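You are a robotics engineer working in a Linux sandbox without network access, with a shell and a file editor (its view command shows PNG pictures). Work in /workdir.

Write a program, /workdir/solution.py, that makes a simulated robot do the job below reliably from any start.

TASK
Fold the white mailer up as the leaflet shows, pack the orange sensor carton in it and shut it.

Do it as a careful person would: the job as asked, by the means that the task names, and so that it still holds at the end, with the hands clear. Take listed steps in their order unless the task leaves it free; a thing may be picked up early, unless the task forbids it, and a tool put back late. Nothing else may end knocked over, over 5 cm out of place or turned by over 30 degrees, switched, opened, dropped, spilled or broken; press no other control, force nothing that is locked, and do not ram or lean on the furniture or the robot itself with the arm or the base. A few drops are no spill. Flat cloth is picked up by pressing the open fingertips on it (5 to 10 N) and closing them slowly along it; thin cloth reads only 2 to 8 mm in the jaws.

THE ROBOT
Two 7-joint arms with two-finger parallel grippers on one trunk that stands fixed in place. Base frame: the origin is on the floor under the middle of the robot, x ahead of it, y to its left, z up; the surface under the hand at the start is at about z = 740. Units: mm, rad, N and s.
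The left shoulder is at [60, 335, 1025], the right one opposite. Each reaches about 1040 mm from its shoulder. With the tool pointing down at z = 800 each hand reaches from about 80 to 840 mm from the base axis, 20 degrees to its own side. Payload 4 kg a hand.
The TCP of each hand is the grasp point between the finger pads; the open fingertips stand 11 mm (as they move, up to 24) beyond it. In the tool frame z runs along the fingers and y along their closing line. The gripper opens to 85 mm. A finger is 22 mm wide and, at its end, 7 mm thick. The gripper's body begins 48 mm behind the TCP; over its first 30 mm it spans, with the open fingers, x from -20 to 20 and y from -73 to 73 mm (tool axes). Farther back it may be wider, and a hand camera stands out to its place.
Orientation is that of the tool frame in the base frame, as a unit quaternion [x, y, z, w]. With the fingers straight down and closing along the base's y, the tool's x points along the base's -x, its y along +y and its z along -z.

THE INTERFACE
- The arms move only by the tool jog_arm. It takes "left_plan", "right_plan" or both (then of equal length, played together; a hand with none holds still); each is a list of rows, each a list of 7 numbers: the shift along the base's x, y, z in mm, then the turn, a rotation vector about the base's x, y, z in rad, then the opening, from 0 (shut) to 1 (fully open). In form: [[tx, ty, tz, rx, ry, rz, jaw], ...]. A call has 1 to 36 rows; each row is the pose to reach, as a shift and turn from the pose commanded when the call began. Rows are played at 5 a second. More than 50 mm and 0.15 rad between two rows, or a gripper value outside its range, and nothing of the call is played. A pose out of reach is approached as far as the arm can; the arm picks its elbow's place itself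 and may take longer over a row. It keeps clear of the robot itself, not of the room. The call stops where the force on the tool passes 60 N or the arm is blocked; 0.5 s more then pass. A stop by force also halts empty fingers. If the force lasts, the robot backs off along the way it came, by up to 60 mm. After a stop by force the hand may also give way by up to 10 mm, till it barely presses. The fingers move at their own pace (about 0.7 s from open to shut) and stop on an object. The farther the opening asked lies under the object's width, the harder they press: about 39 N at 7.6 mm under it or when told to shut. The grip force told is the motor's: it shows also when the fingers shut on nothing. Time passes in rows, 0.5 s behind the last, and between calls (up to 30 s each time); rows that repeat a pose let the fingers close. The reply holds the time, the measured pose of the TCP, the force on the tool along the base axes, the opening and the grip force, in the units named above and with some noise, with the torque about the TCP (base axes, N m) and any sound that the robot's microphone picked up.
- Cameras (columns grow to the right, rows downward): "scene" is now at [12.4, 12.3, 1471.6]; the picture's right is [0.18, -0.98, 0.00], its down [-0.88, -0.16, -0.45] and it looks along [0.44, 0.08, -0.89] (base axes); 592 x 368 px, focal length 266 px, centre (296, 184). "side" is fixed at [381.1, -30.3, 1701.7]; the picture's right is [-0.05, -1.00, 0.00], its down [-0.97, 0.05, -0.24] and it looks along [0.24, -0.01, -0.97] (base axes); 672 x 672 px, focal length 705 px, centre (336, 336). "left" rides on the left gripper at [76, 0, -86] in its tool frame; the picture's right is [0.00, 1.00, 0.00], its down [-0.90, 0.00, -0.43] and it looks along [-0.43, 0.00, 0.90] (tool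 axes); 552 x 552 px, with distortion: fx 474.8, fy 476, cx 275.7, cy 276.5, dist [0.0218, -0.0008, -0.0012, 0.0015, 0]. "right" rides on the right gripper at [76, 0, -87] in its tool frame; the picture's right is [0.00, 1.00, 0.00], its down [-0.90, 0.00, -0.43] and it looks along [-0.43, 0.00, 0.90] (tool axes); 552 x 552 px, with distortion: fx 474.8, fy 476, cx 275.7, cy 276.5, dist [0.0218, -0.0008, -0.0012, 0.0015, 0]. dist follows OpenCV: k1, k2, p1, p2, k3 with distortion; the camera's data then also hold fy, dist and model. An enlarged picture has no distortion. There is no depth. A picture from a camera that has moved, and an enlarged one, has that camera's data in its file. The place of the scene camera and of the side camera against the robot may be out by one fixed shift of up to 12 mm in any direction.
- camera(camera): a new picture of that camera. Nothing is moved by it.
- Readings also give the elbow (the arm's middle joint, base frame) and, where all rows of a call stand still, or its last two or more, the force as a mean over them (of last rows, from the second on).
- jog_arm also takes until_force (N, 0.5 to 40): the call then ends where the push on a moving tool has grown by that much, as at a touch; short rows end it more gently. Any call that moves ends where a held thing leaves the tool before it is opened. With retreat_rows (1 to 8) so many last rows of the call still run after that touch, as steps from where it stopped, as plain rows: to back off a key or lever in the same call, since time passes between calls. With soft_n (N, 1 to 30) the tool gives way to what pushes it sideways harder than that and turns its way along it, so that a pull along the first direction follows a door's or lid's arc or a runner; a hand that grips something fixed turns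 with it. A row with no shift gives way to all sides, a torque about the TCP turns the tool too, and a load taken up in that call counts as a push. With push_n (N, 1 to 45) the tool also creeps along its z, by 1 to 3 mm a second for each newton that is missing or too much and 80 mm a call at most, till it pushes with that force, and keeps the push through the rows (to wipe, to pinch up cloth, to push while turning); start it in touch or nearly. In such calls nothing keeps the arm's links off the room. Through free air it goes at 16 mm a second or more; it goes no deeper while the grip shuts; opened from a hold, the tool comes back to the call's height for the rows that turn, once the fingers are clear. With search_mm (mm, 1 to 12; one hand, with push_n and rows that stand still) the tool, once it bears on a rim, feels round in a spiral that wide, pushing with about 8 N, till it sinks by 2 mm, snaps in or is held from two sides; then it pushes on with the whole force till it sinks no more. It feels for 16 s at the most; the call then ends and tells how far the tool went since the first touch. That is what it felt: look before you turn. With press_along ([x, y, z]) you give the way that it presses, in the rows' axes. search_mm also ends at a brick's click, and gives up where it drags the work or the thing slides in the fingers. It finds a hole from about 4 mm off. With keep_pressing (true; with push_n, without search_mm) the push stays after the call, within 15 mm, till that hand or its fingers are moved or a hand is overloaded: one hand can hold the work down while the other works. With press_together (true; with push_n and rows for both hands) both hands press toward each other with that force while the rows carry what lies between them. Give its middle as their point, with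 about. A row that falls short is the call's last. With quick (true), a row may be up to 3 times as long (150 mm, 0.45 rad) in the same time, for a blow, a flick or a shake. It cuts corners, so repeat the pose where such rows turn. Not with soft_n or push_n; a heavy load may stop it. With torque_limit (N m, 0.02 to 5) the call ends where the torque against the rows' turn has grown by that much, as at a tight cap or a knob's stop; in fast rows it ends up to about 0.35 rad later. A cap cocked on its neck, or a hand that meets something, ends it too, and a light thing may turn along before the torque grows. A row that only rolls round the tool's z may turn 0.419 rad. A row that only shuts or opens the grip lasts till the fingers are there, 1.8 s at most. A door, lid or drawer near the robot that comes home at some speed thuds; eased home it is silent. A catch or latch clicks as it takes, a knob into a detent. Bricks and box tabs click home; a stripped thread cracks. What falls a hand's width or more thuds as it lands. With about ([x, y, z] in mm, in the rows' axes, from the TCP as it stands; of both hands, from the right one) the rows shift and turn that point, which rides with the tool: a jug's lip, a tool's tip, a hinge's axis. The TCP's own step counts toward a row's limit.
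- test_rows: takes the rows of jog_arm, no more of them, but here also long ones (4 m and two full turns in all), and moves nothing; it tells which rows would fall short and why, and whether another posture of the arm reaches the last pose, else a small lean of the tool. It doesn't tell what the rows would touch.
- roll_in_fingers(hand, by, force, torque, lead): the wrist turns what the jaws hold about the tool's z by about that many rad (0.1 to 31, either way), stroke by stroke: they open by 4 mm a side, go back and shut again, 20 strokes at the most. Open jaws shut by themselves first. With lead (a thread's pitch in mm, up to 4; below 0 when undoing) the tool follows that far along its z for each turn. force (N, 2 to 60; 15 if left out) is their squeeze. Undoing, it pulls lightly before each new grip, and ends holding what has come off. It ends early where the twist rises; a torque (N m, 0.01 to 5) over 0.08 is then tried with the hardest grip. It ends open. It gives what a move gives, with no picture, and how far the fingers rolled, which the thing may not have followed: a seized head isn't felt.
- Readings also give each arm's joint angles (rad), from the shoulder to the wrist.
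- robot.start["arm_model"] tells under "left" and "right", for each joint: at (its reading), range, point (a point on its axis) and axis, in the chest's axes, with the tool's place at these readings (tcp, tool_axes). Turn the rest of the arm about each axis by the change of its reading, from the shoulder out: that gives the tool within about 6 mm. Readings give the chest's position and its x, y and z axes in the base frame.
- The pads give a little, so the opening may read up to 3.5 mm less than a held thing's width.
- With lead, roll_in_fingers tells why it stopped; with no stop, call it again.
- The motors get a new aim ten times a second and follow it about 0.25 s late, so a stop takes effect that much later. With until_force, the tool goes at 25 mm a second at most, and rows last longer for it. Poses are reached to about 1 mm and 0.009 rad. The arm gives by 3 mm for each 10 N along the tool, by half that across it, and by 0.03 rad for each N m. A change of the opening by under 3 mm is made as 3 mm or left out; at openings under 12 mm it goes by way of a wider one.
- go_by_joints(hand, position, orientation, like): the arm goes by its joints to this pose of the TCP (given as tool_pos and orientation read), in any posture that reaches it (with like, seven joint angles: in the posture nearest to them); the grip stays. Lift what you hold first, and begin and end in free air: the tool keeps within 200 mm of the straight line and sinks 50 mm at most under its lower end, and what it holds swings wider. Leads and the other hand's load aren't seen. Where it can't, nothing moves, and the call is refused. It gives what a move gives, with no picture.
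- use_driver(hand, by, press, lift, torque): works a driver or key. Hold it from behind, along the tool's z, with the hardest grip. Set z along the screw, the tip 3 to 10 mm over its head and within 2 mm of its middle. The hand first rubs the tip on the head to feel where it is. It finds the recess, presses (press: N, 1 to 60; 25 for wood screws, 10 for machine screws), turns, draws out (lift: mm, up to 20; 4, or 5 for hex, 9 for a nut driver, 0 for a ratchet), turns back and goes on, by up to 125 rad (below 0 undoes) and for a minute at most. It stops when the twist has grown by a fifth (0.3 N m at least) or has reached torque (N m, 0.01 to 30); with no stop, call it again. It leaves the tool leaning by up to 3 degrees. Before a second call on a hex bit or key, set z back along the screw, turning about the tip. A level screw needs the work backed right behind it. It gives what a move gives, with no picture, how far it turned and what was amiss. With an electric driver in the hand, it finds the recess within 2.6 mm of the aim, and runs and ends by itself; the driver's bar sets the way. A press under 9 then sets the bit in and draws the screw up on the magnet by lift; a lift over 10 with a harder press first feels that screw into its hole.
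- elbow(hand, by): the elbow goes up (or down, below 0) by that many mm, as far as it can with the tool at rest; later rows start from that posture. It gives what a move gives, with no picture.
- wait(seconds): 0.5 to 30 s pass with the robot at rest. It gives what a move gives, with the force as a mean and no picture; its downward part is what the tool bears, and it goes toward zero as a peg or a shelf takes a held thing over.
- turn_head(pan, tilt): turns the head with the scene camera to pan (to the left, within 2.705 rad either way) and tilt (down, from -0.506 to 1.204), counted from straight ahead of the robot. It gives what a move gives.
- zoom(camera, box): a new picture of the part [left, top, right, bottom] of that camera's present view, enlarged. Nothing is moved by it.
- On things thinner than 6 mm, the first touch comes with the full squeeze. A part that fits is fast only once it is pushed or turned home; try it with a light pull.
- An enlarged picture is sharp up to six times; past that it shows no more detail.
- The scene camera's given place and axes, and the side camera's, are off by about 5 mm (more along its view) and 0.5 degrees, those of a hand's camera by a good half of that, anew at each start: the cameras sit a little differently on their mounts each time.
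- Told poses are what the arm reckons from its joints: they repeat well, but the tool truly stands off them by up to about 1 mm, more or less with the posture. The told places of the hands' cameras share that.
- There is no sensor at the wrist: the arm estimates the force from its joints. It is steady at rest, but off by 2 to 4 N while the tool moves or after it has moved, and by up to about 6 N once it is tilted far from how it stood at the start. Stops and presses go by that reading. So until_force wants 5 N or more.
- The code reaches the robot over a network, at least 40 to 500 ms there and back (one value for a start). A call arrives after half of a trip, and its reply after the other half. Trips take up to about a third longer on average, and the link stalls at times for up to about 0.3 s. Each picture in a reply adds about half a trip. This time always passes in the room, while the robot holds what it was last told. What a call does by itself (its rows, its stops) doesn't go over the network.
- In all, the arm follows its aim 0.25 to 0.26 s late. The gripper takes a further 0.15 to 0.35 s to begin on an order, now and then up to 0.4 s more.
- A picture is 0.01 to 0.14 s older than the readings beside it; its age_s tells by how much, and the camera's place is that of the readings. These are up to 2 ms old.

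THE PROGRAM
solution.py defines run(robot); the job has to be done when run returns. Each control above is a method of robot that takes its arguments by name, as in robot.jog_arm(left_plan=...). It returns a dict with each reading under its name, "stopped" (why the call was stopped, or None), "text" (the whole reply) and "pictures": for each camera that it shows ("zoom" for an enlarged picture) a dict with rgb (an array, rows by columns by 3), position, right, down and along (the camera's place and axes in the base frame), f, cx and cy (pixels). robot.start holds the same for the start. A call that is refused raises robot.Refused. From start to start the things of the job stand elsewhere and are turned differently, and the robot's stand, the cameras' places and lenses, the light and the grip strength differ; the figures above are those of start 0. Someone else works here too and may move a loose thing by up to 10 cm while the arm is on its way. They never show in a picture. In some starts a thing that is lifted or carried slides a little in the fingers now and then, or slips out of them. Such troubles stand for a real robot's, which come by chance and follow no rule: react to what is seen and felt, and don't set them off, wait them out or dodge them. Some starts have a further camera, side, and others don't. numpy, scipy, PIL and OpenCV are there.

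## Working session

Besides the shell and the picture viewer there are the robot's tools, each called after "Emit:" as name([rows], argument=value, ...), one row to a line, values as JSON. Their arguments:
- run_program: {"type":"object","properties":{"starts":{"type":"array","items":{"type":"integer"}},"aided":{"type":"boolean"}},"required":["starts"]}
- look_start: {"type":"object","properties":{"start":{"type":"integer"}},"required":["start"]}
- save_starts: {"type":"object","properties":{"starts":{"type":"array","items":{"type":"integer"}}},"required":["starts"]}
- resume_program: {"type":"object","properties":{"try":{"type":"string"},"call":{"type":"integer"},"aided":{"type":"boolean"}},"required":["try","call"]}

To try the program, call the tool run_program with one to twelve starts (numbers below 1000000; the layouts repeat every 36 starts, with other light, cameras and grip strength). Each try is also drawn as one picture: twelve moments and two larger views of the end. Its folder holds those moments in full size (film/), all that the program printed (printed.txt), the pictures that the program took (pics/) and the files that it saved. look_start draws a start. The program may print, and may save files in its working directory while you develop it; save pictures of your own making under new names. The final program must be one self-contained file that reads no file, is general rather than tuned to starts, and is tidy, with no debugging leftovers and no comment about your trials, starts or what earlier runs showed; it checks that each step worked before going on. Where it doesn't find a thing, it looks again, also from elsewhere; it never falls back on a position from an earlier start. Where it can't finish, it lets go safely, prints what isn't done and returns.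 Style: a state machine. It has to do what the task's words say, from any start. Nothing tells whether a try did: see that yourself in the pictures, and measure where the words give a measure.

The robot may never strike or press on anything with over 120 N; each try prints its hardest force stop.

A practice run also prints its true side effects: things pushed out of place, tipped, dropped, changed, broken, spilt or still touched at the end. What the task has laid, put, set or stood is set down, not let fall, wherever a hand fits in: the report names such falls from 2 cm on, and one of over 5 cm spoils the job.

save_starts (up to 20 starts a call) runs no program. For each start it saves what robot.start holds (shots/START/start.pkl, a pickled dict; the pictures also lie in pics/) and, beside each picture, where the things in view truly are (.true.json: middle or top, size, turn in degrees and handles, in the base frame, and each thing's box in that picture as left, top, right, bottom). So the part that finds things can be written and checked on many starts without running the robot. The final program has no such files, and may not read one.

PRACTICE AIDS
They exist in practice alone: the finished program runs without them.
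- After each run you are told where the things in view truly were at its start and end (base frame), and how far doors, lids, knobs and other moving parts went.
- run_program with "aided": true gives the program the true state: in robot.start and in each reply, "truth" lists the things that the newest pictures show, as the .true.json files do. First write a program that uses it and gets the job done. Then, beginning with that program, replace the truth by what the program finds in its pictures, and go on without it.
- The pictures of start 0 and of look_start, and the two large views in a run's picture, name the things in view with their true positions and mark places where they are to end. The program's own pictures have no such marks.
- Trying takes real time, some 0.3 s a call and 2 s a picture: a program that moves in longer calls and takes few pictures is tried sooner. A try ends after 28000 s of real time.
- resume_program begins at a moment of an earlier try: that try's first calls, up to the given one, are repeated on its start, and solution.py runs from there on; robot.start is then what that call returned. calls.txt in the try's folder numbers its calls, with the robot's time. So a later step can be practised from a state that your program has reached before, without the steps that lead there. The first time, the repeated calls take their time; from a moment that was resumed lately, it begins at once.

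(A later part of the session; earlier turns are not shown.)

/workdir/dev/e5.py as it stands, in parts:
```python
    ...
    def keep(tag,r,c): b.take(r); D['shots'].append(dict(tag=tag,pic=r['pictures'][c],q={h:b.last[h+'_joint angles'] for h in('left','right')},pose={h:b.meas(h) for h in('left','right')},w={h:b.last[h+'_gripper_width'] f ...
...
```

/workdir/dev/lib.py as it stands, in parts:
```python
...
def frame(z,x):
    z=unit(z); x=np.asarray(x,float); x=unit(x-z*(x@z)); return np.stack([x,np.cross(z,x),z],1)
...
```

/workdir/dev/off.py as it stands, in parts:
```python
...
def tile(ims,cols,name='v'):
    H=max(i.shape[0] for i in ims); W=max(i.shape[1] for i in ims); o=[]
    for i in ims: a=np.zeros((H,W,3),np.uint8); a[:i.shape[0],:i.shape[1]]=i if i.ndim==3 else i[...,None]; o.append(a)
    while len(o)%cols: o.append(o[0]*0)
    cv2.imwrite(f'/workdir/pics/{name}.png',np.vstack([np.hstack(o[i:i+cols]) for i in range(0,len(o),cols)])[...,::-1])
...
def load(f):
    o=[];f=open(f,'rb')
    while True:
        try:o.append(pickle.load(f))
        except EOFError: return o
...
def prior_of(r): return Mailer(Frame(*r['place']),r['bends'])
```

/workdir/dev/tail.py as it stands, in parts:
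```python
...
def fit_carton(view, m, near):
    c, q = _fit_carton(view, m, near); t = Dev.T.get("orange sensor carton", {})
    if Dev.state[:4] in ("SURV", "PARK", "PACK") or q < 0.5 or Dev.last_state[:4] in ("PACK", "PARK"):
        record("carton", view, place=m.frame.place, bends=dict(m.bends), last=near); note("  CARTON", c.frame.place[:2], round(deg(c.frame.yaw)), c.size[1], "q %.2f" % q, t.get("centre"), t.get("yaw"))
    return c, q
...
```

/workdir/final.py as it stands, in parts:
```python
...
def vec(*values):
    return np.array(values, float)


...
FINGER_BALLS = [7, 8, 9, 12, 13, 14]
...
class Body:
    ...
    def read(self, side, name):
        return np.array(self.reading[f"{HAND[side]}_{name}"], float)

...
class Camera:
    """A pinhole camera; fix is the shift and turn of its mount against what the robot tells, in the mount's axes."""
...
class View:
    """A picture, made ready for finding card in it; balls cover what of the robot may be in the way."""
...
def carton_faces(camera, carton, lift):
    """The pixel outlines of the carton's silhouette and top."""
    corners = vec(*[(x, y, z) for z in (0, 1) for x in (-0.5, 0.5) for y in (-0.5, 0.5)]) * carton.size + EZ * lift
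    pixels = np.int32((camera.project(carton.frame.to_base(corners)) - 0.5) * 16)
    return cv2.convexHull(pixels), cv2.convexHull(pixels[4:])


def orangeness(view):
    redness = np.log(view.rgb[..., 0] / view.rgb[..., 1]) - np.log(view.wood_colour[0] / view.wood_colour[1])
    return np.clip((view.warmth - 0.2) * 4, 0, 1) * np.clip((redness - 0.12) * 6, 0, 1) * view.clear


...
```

Emit:
run_program(starts=[0,19,25,33,7,14], aided=true)

```text
start 0: the program ran to its end; ended at 911 s after 408 calls; force stops 0; side effects: none; picture: runs/053_start0/film.png
truly, at the start (base frame, mm): white mailer middle [540.0, -113.0, 741.0], turned -163.0 degrees; orange sensor carton middle [610.0, 83.0, 754.0], turned -105.0 degrees; white mailer inside top [541.0, -116.0, 743.0], turned -163.0 degrees; white mailer left front ear middle [621.0, -8.0, 741.0], turned to -0.0 degrees (shut 90.0, open 0.0); white mailer front wall middle [518.0, -37.0, 741.0], turned to 0.0 degrees (shut 90.0, open 0.0); white mailer right lid wing middle [492.0, -291.0, 741.0], turned to 0.0 degrees (shut 90.0, open 0.0); white mailer right back ear middle [460.0, -218.0, 741.0], turned to 0.0 degrees (shut 90.0, open 0.0); white mailer lid middle [585.0, -263.0, 741.0], turned to -0.0 degrees (shut 90.0, open 0.0); white mailer back wall middle [563.0, -188.0, 741.0], turned to -0.0 degrees (shut 90.0, open 0.0); white mailer right outer wall middle [429.0, -146.0, 741.0], turned to -0.0 degrees (shut 90.0, open 0.0); white mailer right front ear middle [415.0, -69.0, 741.0], turned to -0.0 degrees (shut 90.0, open 0.0); white mailer right wall top middle [399.0, -155.0, 741.0], turned to -0.0 degrees (shut 90.0, open 0.0); white mailer tuck flap middle [606.0,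 -333.0, 741.0], turned to -0.0 degrees (shut 90.0, open 0.0); white mailer right inner wall middle [371.0, -163.0, 741.0], turned to -0.0 degrees (shut 90.0, open 0.0); white mailer left outer wall middle [651.0, -79.0, 741.0], turned to -0.0 degrees (shut 90.0, open 0.0); white mailer left wall top middle [681.0, -71.0, 741.0], turned to -0.0 degrees (shut 90.0, open 0.0)
truly, at the end (base frame, mm): white mailer middle [447.0, -45.0, 741.0], turned -90.0 degrees; orange sensor carton middle [447.0, -36.0, 757.0], turned 90.0 degrees; white mailer inside top [451.0, -45.0, 743.0], turned -90.0 degrees; blue patch lead middle [512.0, -463.0, 742.0]; green patch lead middle [513.0, -549.0, 742.0]; blue plug middle [614.0, -440.0, 746.0], turned -90.0 degrees; white mailer right wall top middle [447.0, -130.0, 796.0], turned to 90.9 degrees (shut 90.0, open 0.0); green plug middle [614.0, -526.0, 746.0], turned -90.0 degrees; blue plug middle [638.0, -483.0, 746.0], turned -90.0 degrees; white mailer right outer wall middle [447.0, -134.0, 769.0], turned to 89.5 degrees (shut 90.0, open 0.0); white mailer right front ear middle [418.0, -130.0, 768.0], turned to 89.4 degrees (shut 90.0, open 0.0); white mailer right inner wall middle [447.0, -126.0, 770.0], turned to 88.4 degrees (shut 90.0, open 0.0); white mailer right back ear middle [476.0, -130.0, 767.0], turned to 89.4 degrees (shut 90.0, open 0.0); white mailer right lid wing middle [448.0, -118.0, 775.0], turned to 103.1 degrees (shut 90.0, open 0.0); yellow patch lead middle [513.0, -635.0, 742.0]; green plug middle [638.0, -569.0, 746.0], turned -90.0 degrees
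truly, parts that move: white mailer left front ear turns from 90 (shut) to 0 (open) degrees: -0 at the start, -44.8 to 172 on the way, 89.4 at the end; white mailer front wall turns from 90 (shut) to 0 (open) degrees: 0 at the start, 0 to 152.7 on the way, 89.1 at the end; white mailer right lid wing turns from 90 (shut) to 0 (open) degrees: 0 at the start, 0 to 172 on the way, 103.1 at the end; white mailer right back ear turns from 90 (shut) to 0 (open) degrees: 0 at the start, -36.7 to 172 on the way, 89.4 at the end; white mailer lid turns from 90 (shut) to 0 (open) degrees: -0 at the start, -9.7 to 91.3 on the way, 91.3 at the end; white mailer back wall turns from 90 (shut) to 0 (open) degrees: -0 at the start, -0 to 150.4 on the way, 91.3 at the end; white mailer right outer wall turns from 90 (shut) to 0 (open) degrees: -0 at the start, -1.9 to 91 on the way, 89.5 at the end; white mailer right front ear turns from 90 (shut) to 0 (open) degrees: -0 at the start, -44.8 to 172 on the way, 89.4 at the end
Setback while trying to put the carton out of the way: the carton is no longer where it was
Setback while trying to pack the carton: the carton is no longer where it was
Setback while trying to pack the carton: the carton is no longer where it was
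The carton is packed and the mailer is shut.
t=911 SHUT {'PARK()': 2, 'PACK()': 3} @447,-45,-90.0 fr=89 ba=91 li=91 tu=88 Lfe=89 Lbe=89 Lo=90 Lr=93 Li=87 Lw=103 Rfe=89 Rbe=89 Ro=90 Rr=91 Ri=88 Rw=103

start 19: the program crashed; ended at 281 s after 132 calls; force stops 0; side effects: mailer left inner is still touched; picture: runs/053_start19/film.png
truly, at the start (base frame, mm): white mailer middle [436.0, -41.0, 741.0], turned -53.0 degrees; orange sensor carton middle [426.0, 220.0, 754.0], turned 154.0 degrees; white mailer inside top [439.0, -39.0, 743.0], turned -53.0 degrees; white mailer left lid wing middle [504.0, 130.0, 741.0], turned to 0.0 degrees (shut 90.0, open 0.0); white mailer left back ear middle [434.0, 91.0, 741.0], turned to 0.0 degrees (shut 90.0, open 0.0); mailer leaflet middle [743.0, 279.0, 873.0], turned -38.0 degrees; white mailer tuck flap middle [621.0, 96.0, 741.0], turned to -0.0 degrees (shut 90.0, open 0.0); white mailer lid middle [562.0, 52.0, 741.0], turned to -0.0 degrees (shut 90.0, open 0.0); white mailer right front ear middle [438.0, -174.0, 741.0], turned to -0.0 degrees (shut 90.0, open 0.0); white mailer back wall middle [500.0, 6.0, 741.0], turned to -0.0 degrees (shut 90.0, open 0.0); white mailer right outer wall middle [505.0, -134.0, 741.0], turned to -0.0 degrees (shut 90.0, open 0.0); white mailer left wall top middle [348.0, 77.0, 741.0], turned to -0.0 degrees (shut 90.0, open 0.0); white mailer left inner wall middle [331.0, 101.0, 741.0], turned to -0.0 degrees (shut 90.0, open 0.0); white mailer front wall middle [373.0, -88.0, 741.0], turned to -0.0 degrees (shut 90.0, open 0.0); white mailer left outer wall middle [367.0, 52.0, 741.0], turned to -0.0 degrees (shut 90.0, open 0.0); white mailer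 right wall top middle [524.0, -159.0, 741.0], turned to -0.0 degrees (shut 90.0, open 0.0)
truly, at the end (base frame, mm): white mailer middle [420.0, 0.0, 742.0], turned -88.0 degrees; orange sensor carton middle [701.0, 119.0, 754.0], turned 132.0 degrees; white mailer inside top [424.0, 0.0, 743.0], turned -88.0 degrees; white mailer left inner wall middle [415.0, 177.0, 741.0], turned to 0.6 degrees (shut 90.0, open 0.0); white mailer left wall top middle [416.0, 147.0, 741.0], turned to -0.5 degrees (shut 90.0, open 0.0); white mailer left outer wall middle [417.0, 116.0, 742.0], turned to -0.0 degrees (shut 90.0, open 0.0); white mailer left back ear middle [474.0, 108.0, 768.0], turned to -14.4 degrees (shut 90.0, open 0.0); white mailer left front ear middle [358.0, 104.0, 768.0], turned to -21.2 degrees (shut 90.0, open 0.0); white mailer left lid wing middle [462.0, 98.0, 847.0], turned to 0.3 degrees (shut 90.0, open 0.0); white mailer front wall middle [369.0, -1.0, 769.0], turned to 90.6 degrees (shut 90.0, open 0.0); white mailer right front ear middle [364.0, -107.0, 768.0], turned to -21.2 degrees (shut 90.0, open 0.0); white mailer back wall middle [472.0, 2.0, 769.0], turned to 89.1 degrees (shut 90.0, open 0.0); white mailer lid middle [465.0, 2.0, 846.0], turned to 9.1 degrees (shut 90.0, open 0.0); white mailer tuck flap middle [456.0, 1.0, 919.0], turned to -3.2 degrees (shut 90.0, open 0.0); white mailer right outer wall middle [424.0, -116.0, 742.0], turned to 0.0 degrees (shut 90.0, open 0.0); white mailer right lid wing middle [468.0, -95.0, 846.0], turned to 0.7 degrees (shut 90.0, open 0.0)
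truly, parts that move: white mailer left lid wing turns from 90 (shut) to 0 (open) degrees: 0 at the start, 0 to 0.3 on the way, 0.3 at the end; white mailer left back ear turns from 90 (shut) to 0 (open) degrees: 0 at the start, -31.9 to 0.1 on the way, -14.4 at the end; white mailer tuck flap turns from 90 (shut) to 0 (open) degrees: -0 at the start, -51.8 to 89.3 on the way, -3.2 at the end; white mailer lid turns from 90 (shut) to 0 (open) degrees: -0 at the start, -0.1 to 24.2 on the way, 9.1 at the end; white mailer right front ear turns from 90 (shut) to 0 (open) degrees: -0 at the start, -44.3 to -0 on the way, -21.2 at the end; white mailer back wall turns from 90 (shut) to 0 (open) degrees: -0 at the start, -0.1 to 149.2 on the way, 89.1 at the end; white mailer right outer wall turns from 90 (shut) to 0 (open) degrees: -0 at the start, -0 to 0.9 on the way, 0 at the end; white mailer left wall top turns from 90 (shut) to 0 (open) degrees: -0 at the start, -0.7 to 0.5 on the way, -0.5 at the end
Traceback (most recent call last):
  File "solution.py", line 1972, in run
    try: _run(robot)
         ~~~~^^^^^^^
  File "solution.py", line 1859, in run
    while pending := list(job.pending()):
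                     ~~~~^^^^^^^^^^^^^^^
  File "solution.py", line 1442, in pending
    if not self.grips():
           ~~~~~~~~~~^^
  File "solution.py", line 1478, in grips
    names = ["front"] + ["tuck"] * (self.mailer["back"] < 5)
                        ~~~~~~~~~^~~~~~~~~~~~~~~~~~~~~~~~~~~
TypeError: can't multiply sequence by non-int of type 'numpy.bool'

start 25: the program ran to its end; ended at 1027 s after 405 calls; force stops 0; side effects: none; picture: runs/053_start25/film.png
truly, at the start (base frame, mm): white mailer middle [635.0, -168.0, 741.0], turned -59.0 degrees; orange sensor carton middle [518.0, 163.0, 754.0], turned 124.0 degrees; white mailer inside top [638.0, -166.0, 743.0], turned -59.0 degrees; white mailer left inner wall middle [545.0, -15.0, 741.0], turned to -0.0 degrees (shut 90.0, open 0.0); white mailer left wall top middle [560.0, -41.0, 741.0], turned to -0.0 degrees (shut 90.0, open 0.0); white mailer front wall middle [567.0, -207.0, 741.0], turned to 0.0 degrees (shut 90.0, open 0.0); white mailer left outer wall middle [576.0, -68.0, 741.0], turned to -0.0 degrees (shut 90.0, open 0.0); white mailer left back ear middle [647.0, -36.0, 741.0], turned to 0.0 degrees (shut 90.0, open 0.0); white mailer right front ear middle [622.0, -299.0, 741.0], turned to -0.0 degrees (shut 90.0, open 0.0); white mailer left front ear middle [513.0, -114.0, 741.0], turned to -0.0 degrees (shut 90.0, open 0.0); white mailer left lid wing middle [721.0, -4.0, 741.0], turned to 0.0 degrees (shut 90.0, open 0.0); white mailer right outer wall middle [694.0, -267.0, 741.0], turned to -0.0 degrees (shut 90.0, open 0.0); white mailer right wall top middle [709.0, -294.0, 741.0], turned to -0.0 degrees (shut 90.0, open 0.0); white mailer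 right inner wall middle [725.0, -320.0, 741.0], turned to -0.0 degrees (shut 90.0, open 0.0); white mailer back wall middle [703.0, -127.0, 741.0], turned to -0.0 degrees (shut 90.0, open 0.0); white mailer lid middle [770.0, -88.0, 741.0], turned to -0.0 degrees (shut 90.0, open 0.0)
truly, at the end (base frame, mm): white mailer middle [432.0, 1.0, 741.0], turned -89.0 degrees; orange sensor carton middle [429.0, 12.0, 757.0], turned -89.0 degrees; white mailer inside top [436.0, 1.0, 743.0], turned -89.0 degrees; white mailer left wall top middle [430.0, 86.0, 796.0], turned to 92.2 degrees (shut 90.0, open 0.0); white mailer right wall top middle [433.0, -84.0, 796.0], turned to 92.7 degrees (shut 90.0, open 0.0); white mailer left outer wall middle [430.0, 90.0, 769.0], turned to 89.5 degrees (shut 90.0, open 0.0); white mailer right outer wall middle [433.0, -87.0, 769.0], turned to 89.5 degrees (shut 90.0, open 0.0); white mailer left front ear middle [401.0, 86.0, 768.0], turned to 89.5 degrees (shut 90.0, open 0.0); white mailer left inner wall middle [430.0, 83.0, 770.0], turned to 87.1 degrees (shut 90.0, open 0.0); white mailer left back ear middle [459.0, 87.0, 767.0], turned to 89.4 degrees (shut 90.0, open 0.0); white mailer right front ear middle [404.0, -84.0, 768.0], turned to 89.4 degrees (shut 90.0, open 0.0); white mailer right inner wall middle [433.0, -80.0, 769.0], turned to 86.6 degrees (shut 90.0, open 0.0); white mailer right back ear middle [462.0, -83.0, 767.0], turned to 89.4 degrees (shut 90.0, open 0.0); white mailer left lid wing middle [431.0, 74.0, 775.0], turned to 103.3 degrees (shut 90.0, open 0.0); white mailer right lid wing middle [434.0, -71.0, 775.0], turned to 103.2 degrees (shut 90.0, open 0.0)
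truly, parts that move: white mailer left inner wall turns from 90 (shut) to 0 (open) degrees: -0 at the start, -0 to 109.4 on the way, 87.1 at the end; white mailer left wall top turns from 90 (shut) to 0 (open) degrees: -0 at the start, -2.2 to 94.5 on the way, 92.2 at the end; white mailer front wall turns from 90 (shut) to 0 (open) degrees: 0 at the start, 0 to 153.8 on the way, 89.1 at the end; white mailer left outer wall turns from 90 (shut) to 0 (open) degrees: -0 at the start, -1.6 to 90.6 on the way, 89.5 at the end; white mailer left back ear turns from 90 (shut) to 0 (open) degrees: 0 at the start, -32.9 to 172 on the way, 89.4 at the end; white mailer right front ear turns from 90 (shut) to 0 (open) degrees: -0 at the start, -48.8 to 172 on the way, 89.4 at the end; white mailer left front ear turns from 90 (shut) to 0 (open) degrees: -0 at the start, -48.8 to 172 on the way, 89.5 at the end; white mailer left lid wing turns from 90 (shut) to 0 (open) degrees: 0 at the start, 0 to 172 on the way, 103.3 at the end
The carton is packed and the mailer is shut.
t=1026 SHUT {"LIFT('front',)": 2} @432,1,-89.0 fr=89 ba=91 li=91 tu=88 Lfe=90 Lbe=89 Lo=90 Lr=92 Li=87 Lw=103 Rfe=89 Rbe=89 Ro=90 Rr=93 Ri=87 Rw=103

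start 33: the program crashed; ended at 306 s after 135 calls; force stops 0; side effects: mailer right inner is still touched; picture: runs/053_start33/film.png
truly, at the start (base frame, mm): white mailer middle [359.0, -180.0, 742.0], turned -129.0 degrees; orange sensor carton middle [536.0, 152.0, 754.0], turned 41.0 degrees; white mailer inside top [362.0, -183.0, 743.0], turned -129.0 degrees; mailer leaflet middle [737.0, -35.0, 873.0], turned -98.0 degrees; white mailer left inner wall middle [470.0, -43.0, 742.0], turned to 0.0 degrees (shut 90.0, open 0.0); white mailer left wall top middle [451.0, -66.0, 742.0], turned to 0.0 degrees (shut 90.0, open 0.0); blue plug middle [488.0, -433.0, 746.0], turned -90.0 degrees; green plug middle [464.0, -476.0, 746.0], turned -90.0 degrees; blue plug middle [463.0, -391.0, 746.0], turned -89.0 degrees; green plug middle [488.0, -519.0, 746.0], turned -90.0 degrees; white mailer left outer wall middle [432.0, -90.0, 742.0], turned to -0.0 degrees (shut 90.0, open 0.0); white mailer left front ear middle [366.0, -48.0, 742.0], turned to 0.0 degrees (shut 90.0, open 0.0); white mailer tuck flap middle [537.0, -326.0, 742.0], turned to 0.0 degrees (shut 90.0, open 0.0); yellow plug middle [464.0, -562.0, 746.0], turned -90.0 degrees; white mailer right lid wing middle [419.0, -355.0, 742.0], turned to -0.1 degrees (shut 90.0, open 0.0); white mailer left back ear middle [487.0, -146.0, 742.0], turned to -0.0 degrees (shut 90.0, open 0.0)
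truly, at the end (base frame, mm): white mailer middle [374.0, -20.0, 742.0], turned -60.0 degrees; orange sensor carton middle [651.0, 263.0, 754.0], turned -4.0 degrees; white mailer inside top [377.0, -18.0, 743.0], turned -60.0 degrees; white mailer right inner wall middle [462.0, -173.0, 741.0], turned to 0.7 degrees (shut 90.0, open 0.0); white mailer right wall top middle [447.0, -147.0, 741.0], turned to -0.6 degrees (shut 90.0, open 0.0); white mailer right outer wall middle [431.0, -120.0, 742.0], turned to -0.0 degrees (shut 90.0, open 0.0); white mailer right front ear middle [375.0, -141.0, 768.0], turned to -20.7 degrees (shut 90.0, open 0.0); white mailer right back ear middle [478.0, -81.0, 768.0], turned to -25.7 degrees (shut 90.0, open 0.0); white mailer right lid wing middle [462.0, -81.0, 847.0], turned to 0.4 degrees (shut 90.0, open 0.0); white mailer front wall middle [329.0, -45.0, 769.0], turned to 90.5 degrees (shut 90.0, open 0.0); white mailer left front ear middle [270.0, 43.0, 768.0], turned to -20.7 degrees (shut 90.0, open 0.0); white mailer back wall middle [417.0, 5.0, 769.0], turned to 92.3 degrees (shut 90.0, open 0.0); white mailer lid middle [414.0, 3.0, 846.0], turned to 1.2 degrees (shut 90.0, open 0.0); white mailer tuck flap middle [409.0, 0.0, 920.0], turned to 3.4 degrees (shut 90.0, open 0.0); white mailer left outer wall middle [316.0, 81.0, 742.0], turned to 0.0 degrees (shut 90.0, open 0.0); white mailer left lid wing middle [365.0, 87.0, 847.0], turned to 0.4 degrees (shut 90.0, open 0.0)
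truly, parts that move: white mailer left inner wall turns from 90 (shut) to 0 (open) degrees: 0 at the start, 0 to 0 on the way, -0 at the end; white mailer left wall top turns from 90 (shut) to 0 (open) degrees: 0 at the start, 0 to 0 on the way, -0 at the end; white mailer left outer wall turns from 90 (shut) to 0 (open) degrees: -0 at the start, -0 to 0.1 on the way, 0 at the end; white mailer left front ear turns from 90 (shut) to 0 (open) degrees: 0 at the start, -43.9 to 0 on the way, -20.7 at the end; white mailer tuck flap turns from 90 (shut) to 0 (open) degrees: 0 at the start, -30.2 to 89.4 on the way, 3.4 at the end; white mailer right lid wing turns from 90 (shut) to 0 (open) degrees: -0.1 at the start, -0.1 to 0.5 on the way, 0.4 at the end; white mailer left back ear turns from 90 (shut) to 0 (open) degrees: -0 at the start, -53.5 to 0.2 on the way, -25.7 at the end; white mailer right back ear turns from 90 (shut) to 0 (open) degrees: -0 at the start, -53.5 to 0.2 on the way, -25.7 at the end
Traceback (most recent call last):
  File "solution.py", line 1972, in run
    try: _run(robot)
         ~~~~^^^^^^^
  File "solution.py", line 1859, in run
    while pending := list(job.pending()):
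                     ~~~~^^^^^^^^^^^^^^^
  File "solution.py", line 1442, in pending
    if not self.grips():
           ~~~~~~~~~~^^
  File "solution.py", line 1478, in grips
    names = ["front"] + ["tuck"] * (self.mailer["back"] < 5)
                        ~~~~~~~~~^~~~~~~~~~~~~~~~~~~~~~~~~~~
TypeError: can't multiply sequence by non-int of type 'numpy.bool'

start 7: the program crashed; ended at 333 s after 135 calls; force stops 0; side effects: mailer left inner is still touched; picture: runs/053_start7/film.png
truly, at the start (base frame, mm): white mailer middle [606.0, -241.0, 741.0], turned -57.0 degrees; orange sensor carton middle [625.0, 54.0, 754.0], turned 46.0 degrees; white mailer inside top [609.0, -239.0, 743.0], turned -57.0 degrees; white mailer left inner wall middle [509.0, -93.0, 741.0], turned to -0.0 degrees (shut 90.0, open 0.0); white mailer left wall top middle [526.0, -118.0, 741.0], turned to -0.0 degrees (shut 90.0, open 0.0); white mailer front wall middle [540.0, -284.0, 741.0], turned to 0.0 degrees (shut 90.0, open 0.0); white mailer left outer wall middle [542.0, -144.0, 741.0], turned to -0.0 degrees (shut 90.0, open 0.0); white mailer left front ear middle [482.0, -194.0, 741.0], turned to -0.0 degrees (shut 90.0, open 0.0); white mailer left back ear middle [612.0, -109.0, 741.0], turned to 0.0 degrees (shut 90.0, open 0.0); white mailer right front ear middle [599.0, -374.0, 741.0], turned to -0.0 degrees (shut 90.0, open 0.0); white mailer left lid wing middle [684.0, -75.0, 741.0], turned to 0.0 degrees (shut 90.0, open 0.0); white mailer right outer wall middle [669.0, -339.0, 741.0], turned to -0.0 degrees (shut 90.0, open 0.0); white mailer right wall top middle [686.0, -364.0, 741.0], turned to -0.0 degrees (shut 90.0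, open 0.0); white mailer back wall middle [672.0, -198.0, 741.0], turned to -0.0 degrees (shut 90.0, open 0.0); white mailer right inner wall middle [702.0, -390.0, 741.0], turned to -0.0 degrees (shut 90.0, open 0.0); white mailer right back ear middle [729.0, -289.0, 741.0], turned to 0.0 degrees (shut 90.0, open 0.0)
truly, at the end (base frame, mm): white mailer middle [436.0, -61.0, 742.0], turned -104.0 degrees; orange sensor carton middle [652.0, 103.0, 754.0], turned 45.0 degrees; white mailer inside top [440.0, -62.0, 744.0], turned -104.0 degrees; white mailer left inner wall middle [478.0, 111.0, 742.0], turned to 1.0 degrees (shut 90.0, open 0.0); white mailer left wall top middle [471.0, 82.0, 742.0], turned to -0.9 degrees (shut 90.0, open 0.0); white mailer left outer wall middle [464.0, 52.0, 742.0], turned to -0.6 degrees (shut 90.0, open 0.0); white mailer left back ear middle [517.0, 28.0, 769.0], turned to -19.3 degrees (shut 90.0, open 0.0); white mailer left front ear middle [403.0, 56.0, 768.0], turned to -23.1 degrees (shut 90.0, open 0.0); white mailer left lid wing middle [497.0, 24.0, 848.0], turned to 0.5 degrees (shut 90.0, open 0.0); white mailer front wall middle [386.0, -48.0, 769.0], turned to 91.1 degrees (shut 90.0, open 0.0); white mailer right front ear middle [352.0, -149.0, 768.0], turned to -23.1 degrees (shut 90.0, open 0.0); white mailer back wall middle [485.0, -73.0, 771.0], turned to 91.2 degrees (shut 90.0, open 0.0); white mailer tuck flap middle [462.0, -67.0, 920.0], turned to -3.0 degrees (shut 90.0, open 0.0); white mailer lid middle [474.0, -70.0, 847.0], turned to 9.1 degrees (shut 90.0, open 0.0); white mailer right lid wing middle [451.0, -164.0, 847.0], turned to 0.3 degrees (shut 90.0, open 0.0); white mailer right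 outer wall middle [408.0, -173.0, 742.0], turned to 0.1 degrees (shut 90.0, open 0.0)
truly, parts that move: white mailer left inner wall turns from 90 (shut) to 0 (open) degrees: -0 at the start, -0 to 1.1 on the way, 1 at the end; white mailer left wall top turns from 90 (shut) to 0 (open) degrees: -0 at the start, -1 to -0 on the way, -0.9 at the end; white mailer front wall turns from 90 (shut) to 0 (open) degrees: 0 at the start, 0 to 153.2 on the way, 91.1 at the end; white mailer left outer wall turns from 90 (shut) to 0 (open) degrees: -0 at the start, -0.6 to 0.4 on the way, -0.6 at the end; white mailer left front ear turns from 90 (shut) to 0 (open) degrees: -0 at the start, -46.8 to 0.4 on the way, -23.1 at the end; white mailer left back ear turns from 90 (shut) to 0 (open) degrees: 0 at the start, -41.5 to 0.4 on the way, -19.3 at the end; white mailer right front ear turns from 90 (shut) to 0 (open) degrees: -0 at the start, -46.8 to -0 on the way, -23.1 at the end; white mailer left lid wing turns from 90 (shut) to 0 (open) degrees: 0 at the start, 0 to 0.5 on the way, 0.5 at the end
Traceback (most recent call last):
  File "solution.py", line 1972, in run
    try: _run(robot)
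         ~~~~^^^^^^^
  File "solution.py", line 1859, in run
    while pending := list(job.pending()):
                     ~~~~^^^^^^^^^^^^^^^
  File "solution.py", line 1442, in pending
    if not self.grips():
           ~~~~~~~~~~^^
  File "solution.py", line 1478, in grips
    names = ["front"] + ["tuck"] * (self.mailer["back"] < 5)
                        ~~~~~~~~~^~~~~~~~~~~~~~~~~~~~~~~~~~~
TypeError: can't multiply sequence by non-int of type 'numpy.bool'

start 14: the program ran to its end; ended at 968 s after 400 calls; force stops 0; side effects: none; picture: runs/053_start14/film.png
truly, at the start (base frame, mm): white mailer middle [671.0, -85.0, 741.0], turned 142.0 degrees; orange sensor carton middle [450.0, 100.0, 754.0], turned 28.0 degrees; white mailer inside top [669.0, -88.0, 743.0], turned 142.0 degrees; white mailer tuck flap middle [530.0, -266.0, 741.0], turned to -0.0 degrees (shut 90.0, open 0.0); white mailer lid middle [575.0, -208.0, 741.0], turned to -0.0 degrees (shut 90.0, open 0.0); white mailer right lid wing middle [498.0, -149.0, 741.0], turned to 0.0 degrees (shut 90.0, open 0.0); white mailer right inner wall middle [532.0, 24.0, 741.0], turned to -0.0 degrees (shut 90.0, open 0.0); white mailer right wall top middle [556.0, 6.0, 741.0], turned to -0.0 degrees (shut 90.0, open 0.0); white mailer right front ear middle [634.0, 42.0, 741.0], turned to -0.0 degrees (shut 90.0, open 0.0); white mailer left lid wing middle [651.0, -268.0, 741.0], turned to 0.0 degrees (shut 90.0, open 0.0); white mailer back wall middle [623.0, -147.0, 741.0], turned to -0.0 degrees (shut 90.0, open 0.0); white mailer right back ear middle [539.0, -80.0, 741.0], turned to 0.0 degrees (shut 90.0, open 0.0); white mailer right outer wall middle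 [580.0, -13.0, 741.0], turned to -0.0 degrees (shut 90.0, open 0.0); white mailer left back ear middle [708.0, -212.0, 741.0], turned to 0.0 degrees (shut 90.0, open 0.0); mailer leaflet middle [841.0, 152.0, 873.0], turned -46.0 degrees; white mailer front wall middle [720.0, -23.0, 741.0], turned to 0.0 degrees (shut 90.0, open 0.0)
truly, at the end (base frame, mm): white mailer middle [433.0, -34.0, 741.0], turned -89.0 degrees; orange sensor carton middle [433.0, -26.0, 757.0], turned -89.0 degrees; white mailer inside top [437.0, -34.0, 743.0], turned -89.0 degrees; white mailer right wall top middle [434.0, -119.0, 796.0], turned to 92.1 degrees (shut 90.0, open 0.0); white mailer right outer wall middle [435.0, -123.0, 769.0], turned to 89.5 degrees (shut 90.0, open 0.0); white mailer right front ear middle [405.0, -120.0, 768.0], turned to 89.4 degrees (shut 90.0, open 0.0); white mailer right inner wall middle [434.0, -116.0, 770.0], turned to 87.2 degrees (shut 90.0, open 0.0); white mailer right back ear middle [463.0, -119.0, 767.0], turned to 89.4 degrees (shut 90.0, open 0.0); white mailer right lid wing middle [435.0, -107.0, 775.0], turned to 103.1 degrees (shut 90.0, open 0.0); white mailer left wall top middle [432.0, 51.0, 796.0], turned to 92.0 degrees (shut 90.0, open 0.0); white mailer left outer wall middle [432.0, 54.0, 769.0], turned to 89.5 degrees (shut 90.0, open 0.0); white mailer lid middle [434.0, -34.0, 794.0], turned to 91.3 degrees (shut 90.0, open 0.0); white mailer left front ear middle [403.0, 51.0, 768.0], turned to 89.4 degrees (shut 90.0, open 0.0); white mailer left back ear middle [461.0, 51.0, 767.0], turned to 89.4 degrees (shut 90.0, open 0.0); white mailer left inner wall middle [432.0, 47.0, 770.0], turned to 87.3 degrees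 (shut 90.0, open 0.0); white mailer left lid wing middle [433.0, 38.0, 775.0], turned to 103.3 degrees (shut 90.0, open 0.0)
truly, parts that move: white mailer tuck flap turns from 90 (shut) to 0 (open) degrees: -0 at the start, -52.8 to 115.9 on the way, 88.3 at the end; white mailer lid turns from 90 (shut) to 0 (open) degrees: -0 at the start, -9.9 to 91.3 on the way, 91.3 at the end; white mailer right lid wing turns from 90 (shut) to 0 (open) degrees: 0 at the start, 0 to 172 on the way, 103.1 at the end; white mailer right inner wall turns from 90 (shut) to 0 (open) degrees: -0 at the start, -0 to 111 on the way, 87.2 at the end; white mailer right wall top turns from 90 (shut) to 0 (open) degrees: -0 at the start, -2.1 to 93.3 on the way, 92.1 at the end; white mailer right front ear turns from 90 (shut) to 0 (open) degrees: -0 at the start, -48.4 to 172 on the way, 89.4 at the end; white mailer left lid wing turns from 90 (shut) to 0 (open) degrees: 0 at the start, -0.5 to 172 on the way, 103.3 at the end; white mailer back wall turns from 90 (shut) to 0 (open) degrees: -0 at the start, -0.8 to 153.2 on the way, 91.3 at the end
Setback while trying to pack the carton: the carton is no longer where it was
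The carton is packed and the mailer is shut.
t=967 SHUT {'PACK()': 2} @433,-34,-89.0 fr=89 ba=91 li=91 tu=88 Lfe=89 Lbe=89 Lo=90 Lr=92 Li=87 Lw=103 Rfe=89 Rbe=89 Ro=90 Rr=92 Ri=87 Rw=103
```

```bash
cd /workdir; cat > keep.sh <<'P'
#!/bin/bash
# keep.sh RUN : copy logs and looks
for d in runs/$1_start*; do s=${d##*start}; cp $d/log.txt data/log_$1_$s.txt; [ -z "$2" ] && cp $d/looks.pkl data/looks_$1_$s.pkl; done
P
chmod +x keep.sh; ./keep.sh 053; du -sh data; df -h . | tail -1; grep -h "CARTON\|SETBACK\|FAILED\|mounts" data/log_053_0.txt data/log_053_14.txt data/log_053_25.txt | cut -c1-150; grep -h "^  mailer" data/log_053_*.txt | grep -v "{} share 0.[89][0-9] views 1" | cut -c1-170 | head -70
```

```text
321M	data
/dev/vda        252G  3.0G   79G   4% /
  CARTON [615.2  92.6] 75 42.0 q 0.73 [610.0, 83.0, 754.0] -105.0
  mounts share 0.98
  CARTON [609.3  84. ] 75 42.0 q 0.73 [610.0, 83.0, 754.0] -105.0
  CARTON [608.3  83.4] 75 42.0 q 0.00 [610.0, 83.0, 754.0] -105.0
SETBACK the carton is no longer where it was
  CARTON [609.3  83.9] 75 42.0 q 0.73 [610.0, 83.0, 754.0] -105.0
  CARTON [609.9  87.8] 76 42.0 q 0.36 [610.0, 83.0, 754.0] -105.0
  CARTON [668.  152.2] 75 42.0 q 0.74 [668.0, 151.0, 754.0] -105.0
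  CARTON [667.5 151.6] 75 42.0 q 0.00 [668.0, 151.0, 754.0] -105.0
SETBACK the carton is no longer where it was
  CARTON [668.5 152.5] 75 42.0 q 0.74 [668.0, 151.0, 754.0] -105.0
  CARTON [667.5 152.2] 74 42.0 q 0.01 [668.0, 151.0, 754.0] -105.0
SETBACK the carton is no longer where it was
  CARTON [668.5 152.1] 75 42.0 q 0.74 [668.0, 151.0, 754.0] -105.0
  CARTON [668.1 155.4] 74 42.0 q 0.38 [668.0, 151.0, 754.0] -105.0
  CARTON [445.4 -32.5] 91 42.0 q 0.59 [443.0, -32.0, 757.0] 90.0
  CARTON [453.6  97.3] 27 42.0 q 0.77 [450.0, 100.0, 754.0] 28.0
  mounts share 0.99
  CARTON [450.2 101. ] 27 42.0 q 0.73 [450.0, 100.0, 754.0] 28.0
  CARTON [449.4 101.4] 28 42.0 q 0.47 [450.0, 100.0, 754.0] 28.0
  CARTON [604.1 329.7] 27 42.0 q 0.81 [604.0, 328.0, 754.0] 28.0
  CARTON [600.9 328.7] 27 42.0 q 0.17 [604.0, 328.0, 754.0] 28.0
SETBACK the carton is no longer where it was
  CARTON [602.7 328.9] 27 42.0 q 0.78 [604.0, 328.0, 754.0] 28.0
  CARTON [602.3 329.5] 27 42.0 q 0.42 [604.0, 328.0, 754.0] 28.0
  CARTON [432.2 -22.3] 90 42.0 q 0.62 [430.0, -23.0, 757.0] -88.0
  CARTON [525.5 165. ] 124 42.0 q 0.72 [518.0, 163.0, 754.0] 124.0
  mounts share 0.99
  CARTON [518.4 165. ] 124 42.0 q 0.70 [518.0, 163.0, 754.0] 124.0
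  CARTON [519.7 159.4] 124 42.0 q 0.47 [518.0, 163.0, 754.0] 124.0
  CARTON [636. 168.] 124 42.0 q 0.71 [636.0, 167.0, 754.0] 124.0
  CARTON [637.8 162.7] 124 42.0 q 0.48 [636.0, 167.0, 754.0] 124.0
  CARTON [430.   14.5] 90 42.0 q 0.52 [428.0, 13.0, 757.0] -90.0
  mailer err -0.2,-0.2,0.6 {} share 0.98,0.98 views 1 cpu 0.7
  mailer err 0.1,-0.4,0.7 {} share 0.99,0.99 views 1 cpu 0.7
  mailer err 0.2,-0.3,0.5 {} share 0.99,0.99 views 1 cpu 0.7
  mailer err -0.1,-0.2,-0.3 {} share 0.99,0.99 views 1 cpu 2.2
  mailer err 0.1,-0.2,0.7 {} share 0.98,0.71 views 1 cpu 3.2
  mailer err 0.1,0.4,-0.0 {} share 0.98,0.87 views 1 cpu 3.3
  mailer err 0.1,0.8,0.8 {} share 0.96,0.96 views 1 cpu 2.4
  mailer err -0.0,-0.3,-0.3 {} share 0.96,0.96 views 1 cpu 2.5
  mailer err 0.9,0.3,0.4 {} share 0.93,0.93 views 1 cpu 1.4
  mailer err 0.6,0.4,0.4 {Lo:(47,90)} share 0.91,0.91 views 1 cpu 1.3
  mailer err 0.1,0.7,0.4 {} share 0.93,0.92 views 1 cpu 0.7
  mailer err 0.4,0.4,0.6 {} share 0.92,0.92 views 1 cpu 0.7
  mailer err 0.5,0.6,0.4 {} share 0.89,0.88 views 1 cpu 1.2
  mailer err -0.1,0.4,-0.1 {} share 0.82,0.71 views 1 cpu 2.2
  mailer err 0.3,0.8,0.1 {} share 0.87,0.87 views 1 cpu 2.3
  mailer err -0.0,-1.0,-0.3 {} share 0.99,0.99 views 1 cpu 0.7
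  mailer err -0.5,-0.1,-0.2 {} share 1.00,1.00 views 1 cpu 0.7
  mailer err -0.7,-0.3,-0.2 {} share 1.00,1.00 views 1 cpu 0.7
  mailer err -1.0,-0.1,-0.0 {} share 0.99,0.99 views 1 cpu 2.0
  mailer err -0.9,-0.4,-0.1 {} share 0.98,0.98 views 1 cpu 3.3
  mailer err -0.9,0.1,-0.2 {} share 0.99,0.99 views 1 cpu 3.3
  mailer err -0.7,0.2,0.2 {} share 0.97,0.97 views 1 cpu 2.5
  mailer err -0.8,-0.1,0.4 {} share 0.97,0.97 views 1 cpu 2.6
  mailer err -0.7,0.9,0.2 {} share 0.95,0.94 views 1 cpu 1.4
  mailer err -0.2,0.7,-0.0 {} share 0.94,0.94 views 1 cpu 1.4
  mailer err -1.0,0.7,-0.0 {} share 0.94,0.94 views 1 cpu 0.7
  mailer err -0.6,0.4,0.1 {} share 0.94,0.94 views 1 cpu 0.6
  mailer err -0.2,0.8,0.5 {} share 0.89,0.90 views 1 cpu 1.3
  mailer err -0.0,0.6,-0.1 {} share 0.81,0.70 views 1 cpu 2.1
  mailer err -0.7,0.8,-0.1 {} share 0.91,0.88 views 1 cpu 2.2
  mailer err -0.0,0.3,0.2 {} share 0.99,0.99 views 1 cpu 0.7
  mailer err -0.7,0.5,-0.3 {} share 1.00,1.00 views 1 cpu 0.7
  mailer err -0.5,-0.0,-0.0 {} share 1.00,1.00 views 1 cpu 0.7
  mailer err -0.3,0.4,-0.2 {} share 0.96,0.78 views 1 cpu 2.0
  mailer err -0.2,-0.2,-0.4 {} share 0.93,0.93 views 1 cpu 3.0
  mailer err -1.3,0.3,-0.6 {} share 1.00 views 1 cpu 0.1
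  mailer err -1.3,0.3,-0.6 {} share 1.00 views 1 cpu 0.1
  mailer err -0.7,0.9,0.1 {} share 1.00,1.00 views 1 cpu 0.7
  mailer err -0.7,0.5,-0.2 {} share 0.99,0.99 views 1 cpu 0.7
  mailer err -1.6,0.2,-0.4 {} share 1.00,1.00 views 1 cpu 0.6
  mailer err -1.5,0.1,-0.3 {} share 0.99,0.99 views 1 cpu 0.7
  mailer err -1.3,0.5,-0.5 {} share 1.00,0.99 views 1 cpu 2.1
  mailer err -1.4,0.2,-0.5 {} share 0.98,0.71 views 1 cpu 3.3
  mailer err -1.5,0.0,0.0 {} share 0.99,0.99 views 1 cpu 3.4
  mailer err -1.1,0.1,-0.3 {} share 0.98,0.98 views 1 cpu 2.5
  mailer err -1.6,0.2,-0.3 {} share 0.96,0.96 views 1 cpu 2.6
  mailer err -1.9,0.0,-0.5 {} share 0.96,0.95 views 1 cpu 1.3
  mailer err -2.0,-0.1,-0.2 {} share 0.94,0.94 views 1 cpu 1.4
  mailer err -1.4,0.0,-0.6 {} share 0.93,0.93 views 1 cpu 0.7
  mailer err -1.8,0.6,0.2 {} share 0.89,0.89 views 1 cpu 0.7
  mailer err -1.9,0.0,0.3 {} share 0.88,0.88 views 1 cpu 1.1
  mailer err -1.1,0.0,0.0 {} share 0.79,0.71 views 1 cpu 2.4
  mailer err -2.0,0.0,-0.1 {} share 0.90,0.85 views 1 cpu 2.0
  mailer err 0.2,-0.2,0.1 {} share 0.98,0.98 views 1 cpu 0.7
  mailer err -1.3,0.1,0.1 {} share 0.98,0.98 views 1 cpu 0.8
  mailer err -1.8,-0.7,0.1 {} share 0.99,0.99 views 1 cpu 0.7
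  mailer err -0.9,-0.4,0.2 {} share 0.98,0.98 views 1 cpu 2.1
  mailer err -0.8,-1.0,0.5 {} share 0.97,0.97 views 1 cpu 3.2
  mailer err -0.4,1.0,0.2 {} share 0.99,0.99 views 1 cpu 0.7
  mailer err -0.5,-0.2,0.3 {} share 0.99,0.99 views 1 cpu 0.8
  mailer err -1.1,-0.6,0.2 {} share 1.00,1.00 views 1 cpu 0.8
  mailer err -1.3,-0.1,0.1 {} share 0.98,0.98 views 1 cpu 2.2
  mailer err -1.4,-0.5,-0.0 {} share 0.96,0.96 views 1 cpu 3.3
```

View /workdir/runs/053_start14/film.png

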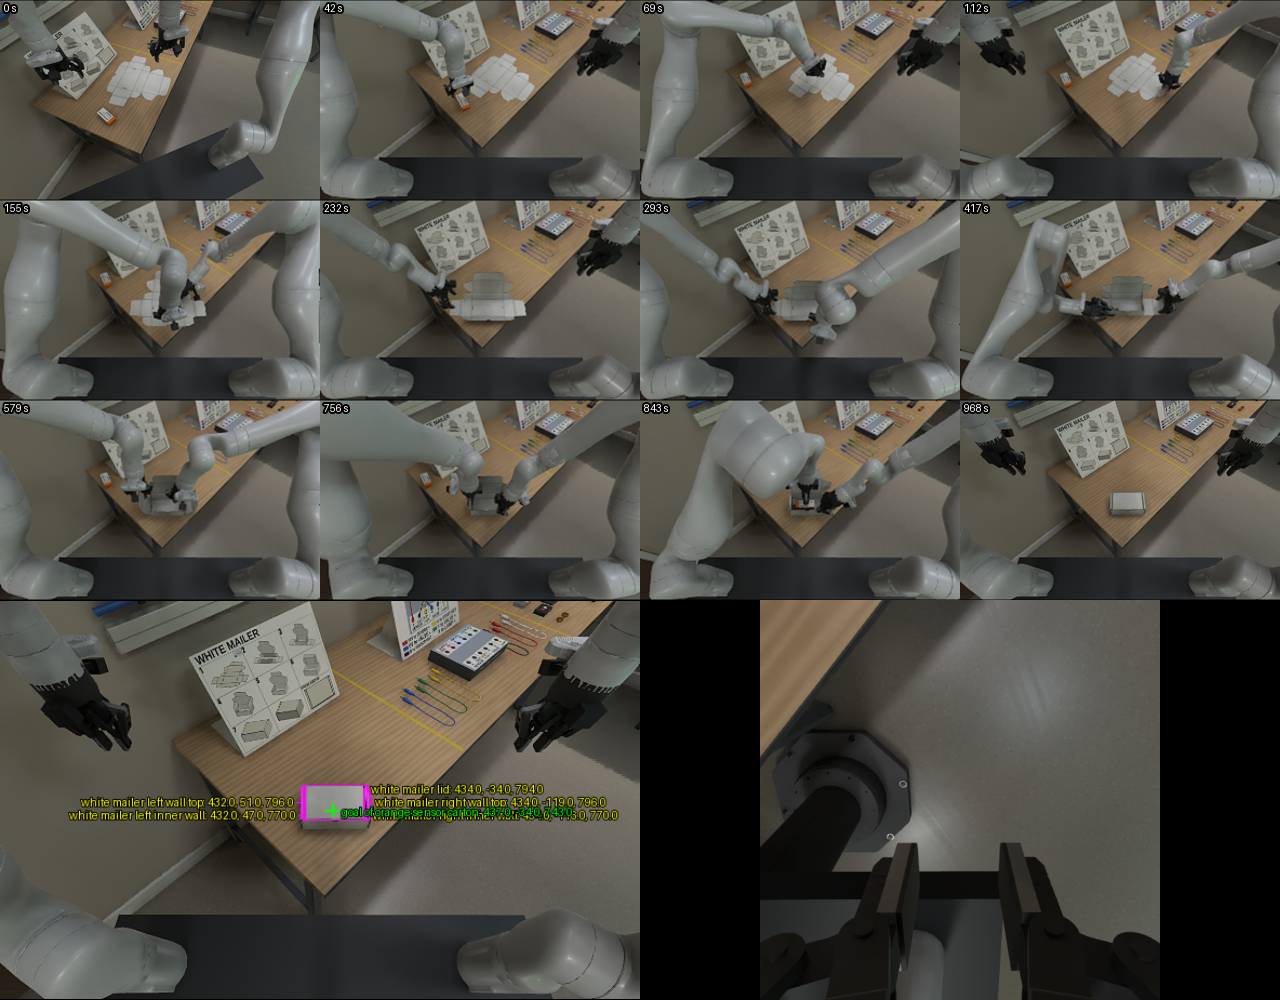

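```bash
cd /workdir; grep -B6 -A3 "Lo:(47,90)" data/log_053_0.txt | cut -c1-260; cat > t7.py <<'P'
exec(open('dev/off.py').read())
import sys
ims=[]
for f in sys.argv[1:]:
    for r in load(f'data/looks_{f}.pkl'):
        if r['kind']!='carton' or 'dist' not in r['pic']: continue
        p=dict(r['pic']); p['rgb']=cv2.imdecode(p['rgb'],1); cam=Camera(p)
        hb=r['balls'].reshape(2,-1,4); hb=hb[np.argmin(np.linalg.norm(hb[:,-17,:3]-cam.eye,axis=1))][-17:][FINGER_BALLS]
        v=View(cam,hb); t=r['T']['orange sensor carton']; c=np.array(t['centre'])
        k,q=fit_carton(v,prior_of(r),r['last']); print(f,r['call'],k.frame.origin[:2]-c[:2],round(q,2),v.wood_colour)
        im=v.camera.picture['rgb'].copy(); im[v.clear==0]=im[v.clear==0]*vec(1,.6,.6)
        for fc in carton_faces(v.camera,k,0): cv2.polylines(im,[fc],True,(0,255,0),2,cv2.LINE_AA,4)
        ims.append(cv2.resize(im,(260,260))); ims.append(cv2.resize(np.uint8(np.dstack([orangeness(v),np.maximum(v.cardness,0),0*v.clear])*255),(260,260)))
tile(ims[:24],6)
P
OMP_NUM_THREADS=1 python3 t7.py 053_0 053_14 053_19 053_33
```

```text
  234 536 L(1 3 -1|44.1) R(-3 -1 28|0.0)  l[-135  -15  121] m0.34/J7 @437,-40,-91.0 fr=85 ba=85 li=9 tu=-4 Lfe=93 Lbe=91 Lo=90 Li=26 Rfe=92 Rbe=92 Ro=48 Ri=27 t0 
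== 234 536 WITHDRAW
  235 538 L(1 3 -1|44.1) R(-0 0 -1|0.0)  r[ 34 -16  86] m0.55/J4 @436,-41,-91.0 fr=85 ba=85 li=9 tu=-4 Lfe=93 Lbe=91 Lo=90 Li=26 Rfe=92 Rbe=92 Ro=48 Ri=27 t0 
  236 543 L(0 2 0|29.9) R(-1 1 2|29.9)  l[-417  -21  264] m0.75/J4 r[331 -13 260] m0.78/J4 @436,-41,-91.0 fr=85 ba=85 li=9 tu=-4 Lfe=93 Lbe=91 Lo=90 Li=26 Rfe=92 Rbe=92 Ro=48 Ri=27 t0 
  237 544 L(1 2 1|29.9) R(-0 1 0|29.9)  l[-443  -21  276] m0.74/J6 r[357 -13 276] m0.72/J6 @436,-41,-91.0 fr=85 ba=85 li=9 tu=-4 Lfe=93 Lbe=91 Lo=90 Li=26 Rfe=92 Rbe=92 Ro=48 Ri=27 t0 
== 237 544 INSPECT
  mailer err 0.6,0.4,0.4 {Lo:(47,90)} share 0.91,0.91 views 1 cpu 1.3
->  RAISE_SIDE -1 @436,-42,-90.6 fr=84 ba=86 li=7 tu=-3 Lfe=92 Lbe=90 Lo=47 Li=27 Rfe=93 Rbe=92 Ro=47 Rr=2 Ri=27 
RESUME {'call': 239, 'fix': [-2.55264, -7.67908, -1.60722, -0.00529, 0.001, 0.00543], 'place': [436.365, -41.6101, 4.7017], 'bends': {'front': 83.7, 'back': 85.7, 'lid': 6.9, 'tuck': -2.9, ('front ear', -1): 92.4, ('back ear', -1): 90.5, ('outer', -1): 46.8, (
== 239 544 LOCK_SIDE 1
053_0 23 [-1.72  0.45] 0.0 [133.93 111.36  82.69]
053_0 28 [-0.11  4.82] 0.36 [127.65 106.02  78.59]
053_0 322 [-0.5   0.56] 0.0 [131.11 109.47  81.82]
053_0 333 [-0.46  1.16] 0.01 [133.59 111.61  83.4 ]
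053_0 344 [0.1  4.41] 0.38 [131.9  110.11  82.24]
053_14 23 [-0.65  1.35] 0.47 [117.3   98.65  74.01]
053_14 325 [-3.15  0.75] 0.17 [97.57 81.2  61.72]
053_14 336 [-1.68  1.54] 0.42 [98.92 82.33 62.6 ]
053_19 23 [ 4.86 -1.38] 0.52 [146.48 120.31  87.98]
053_33 23 [ 2.37 -0.98] 0.53 [123.39 103.36  82.6 ]
```

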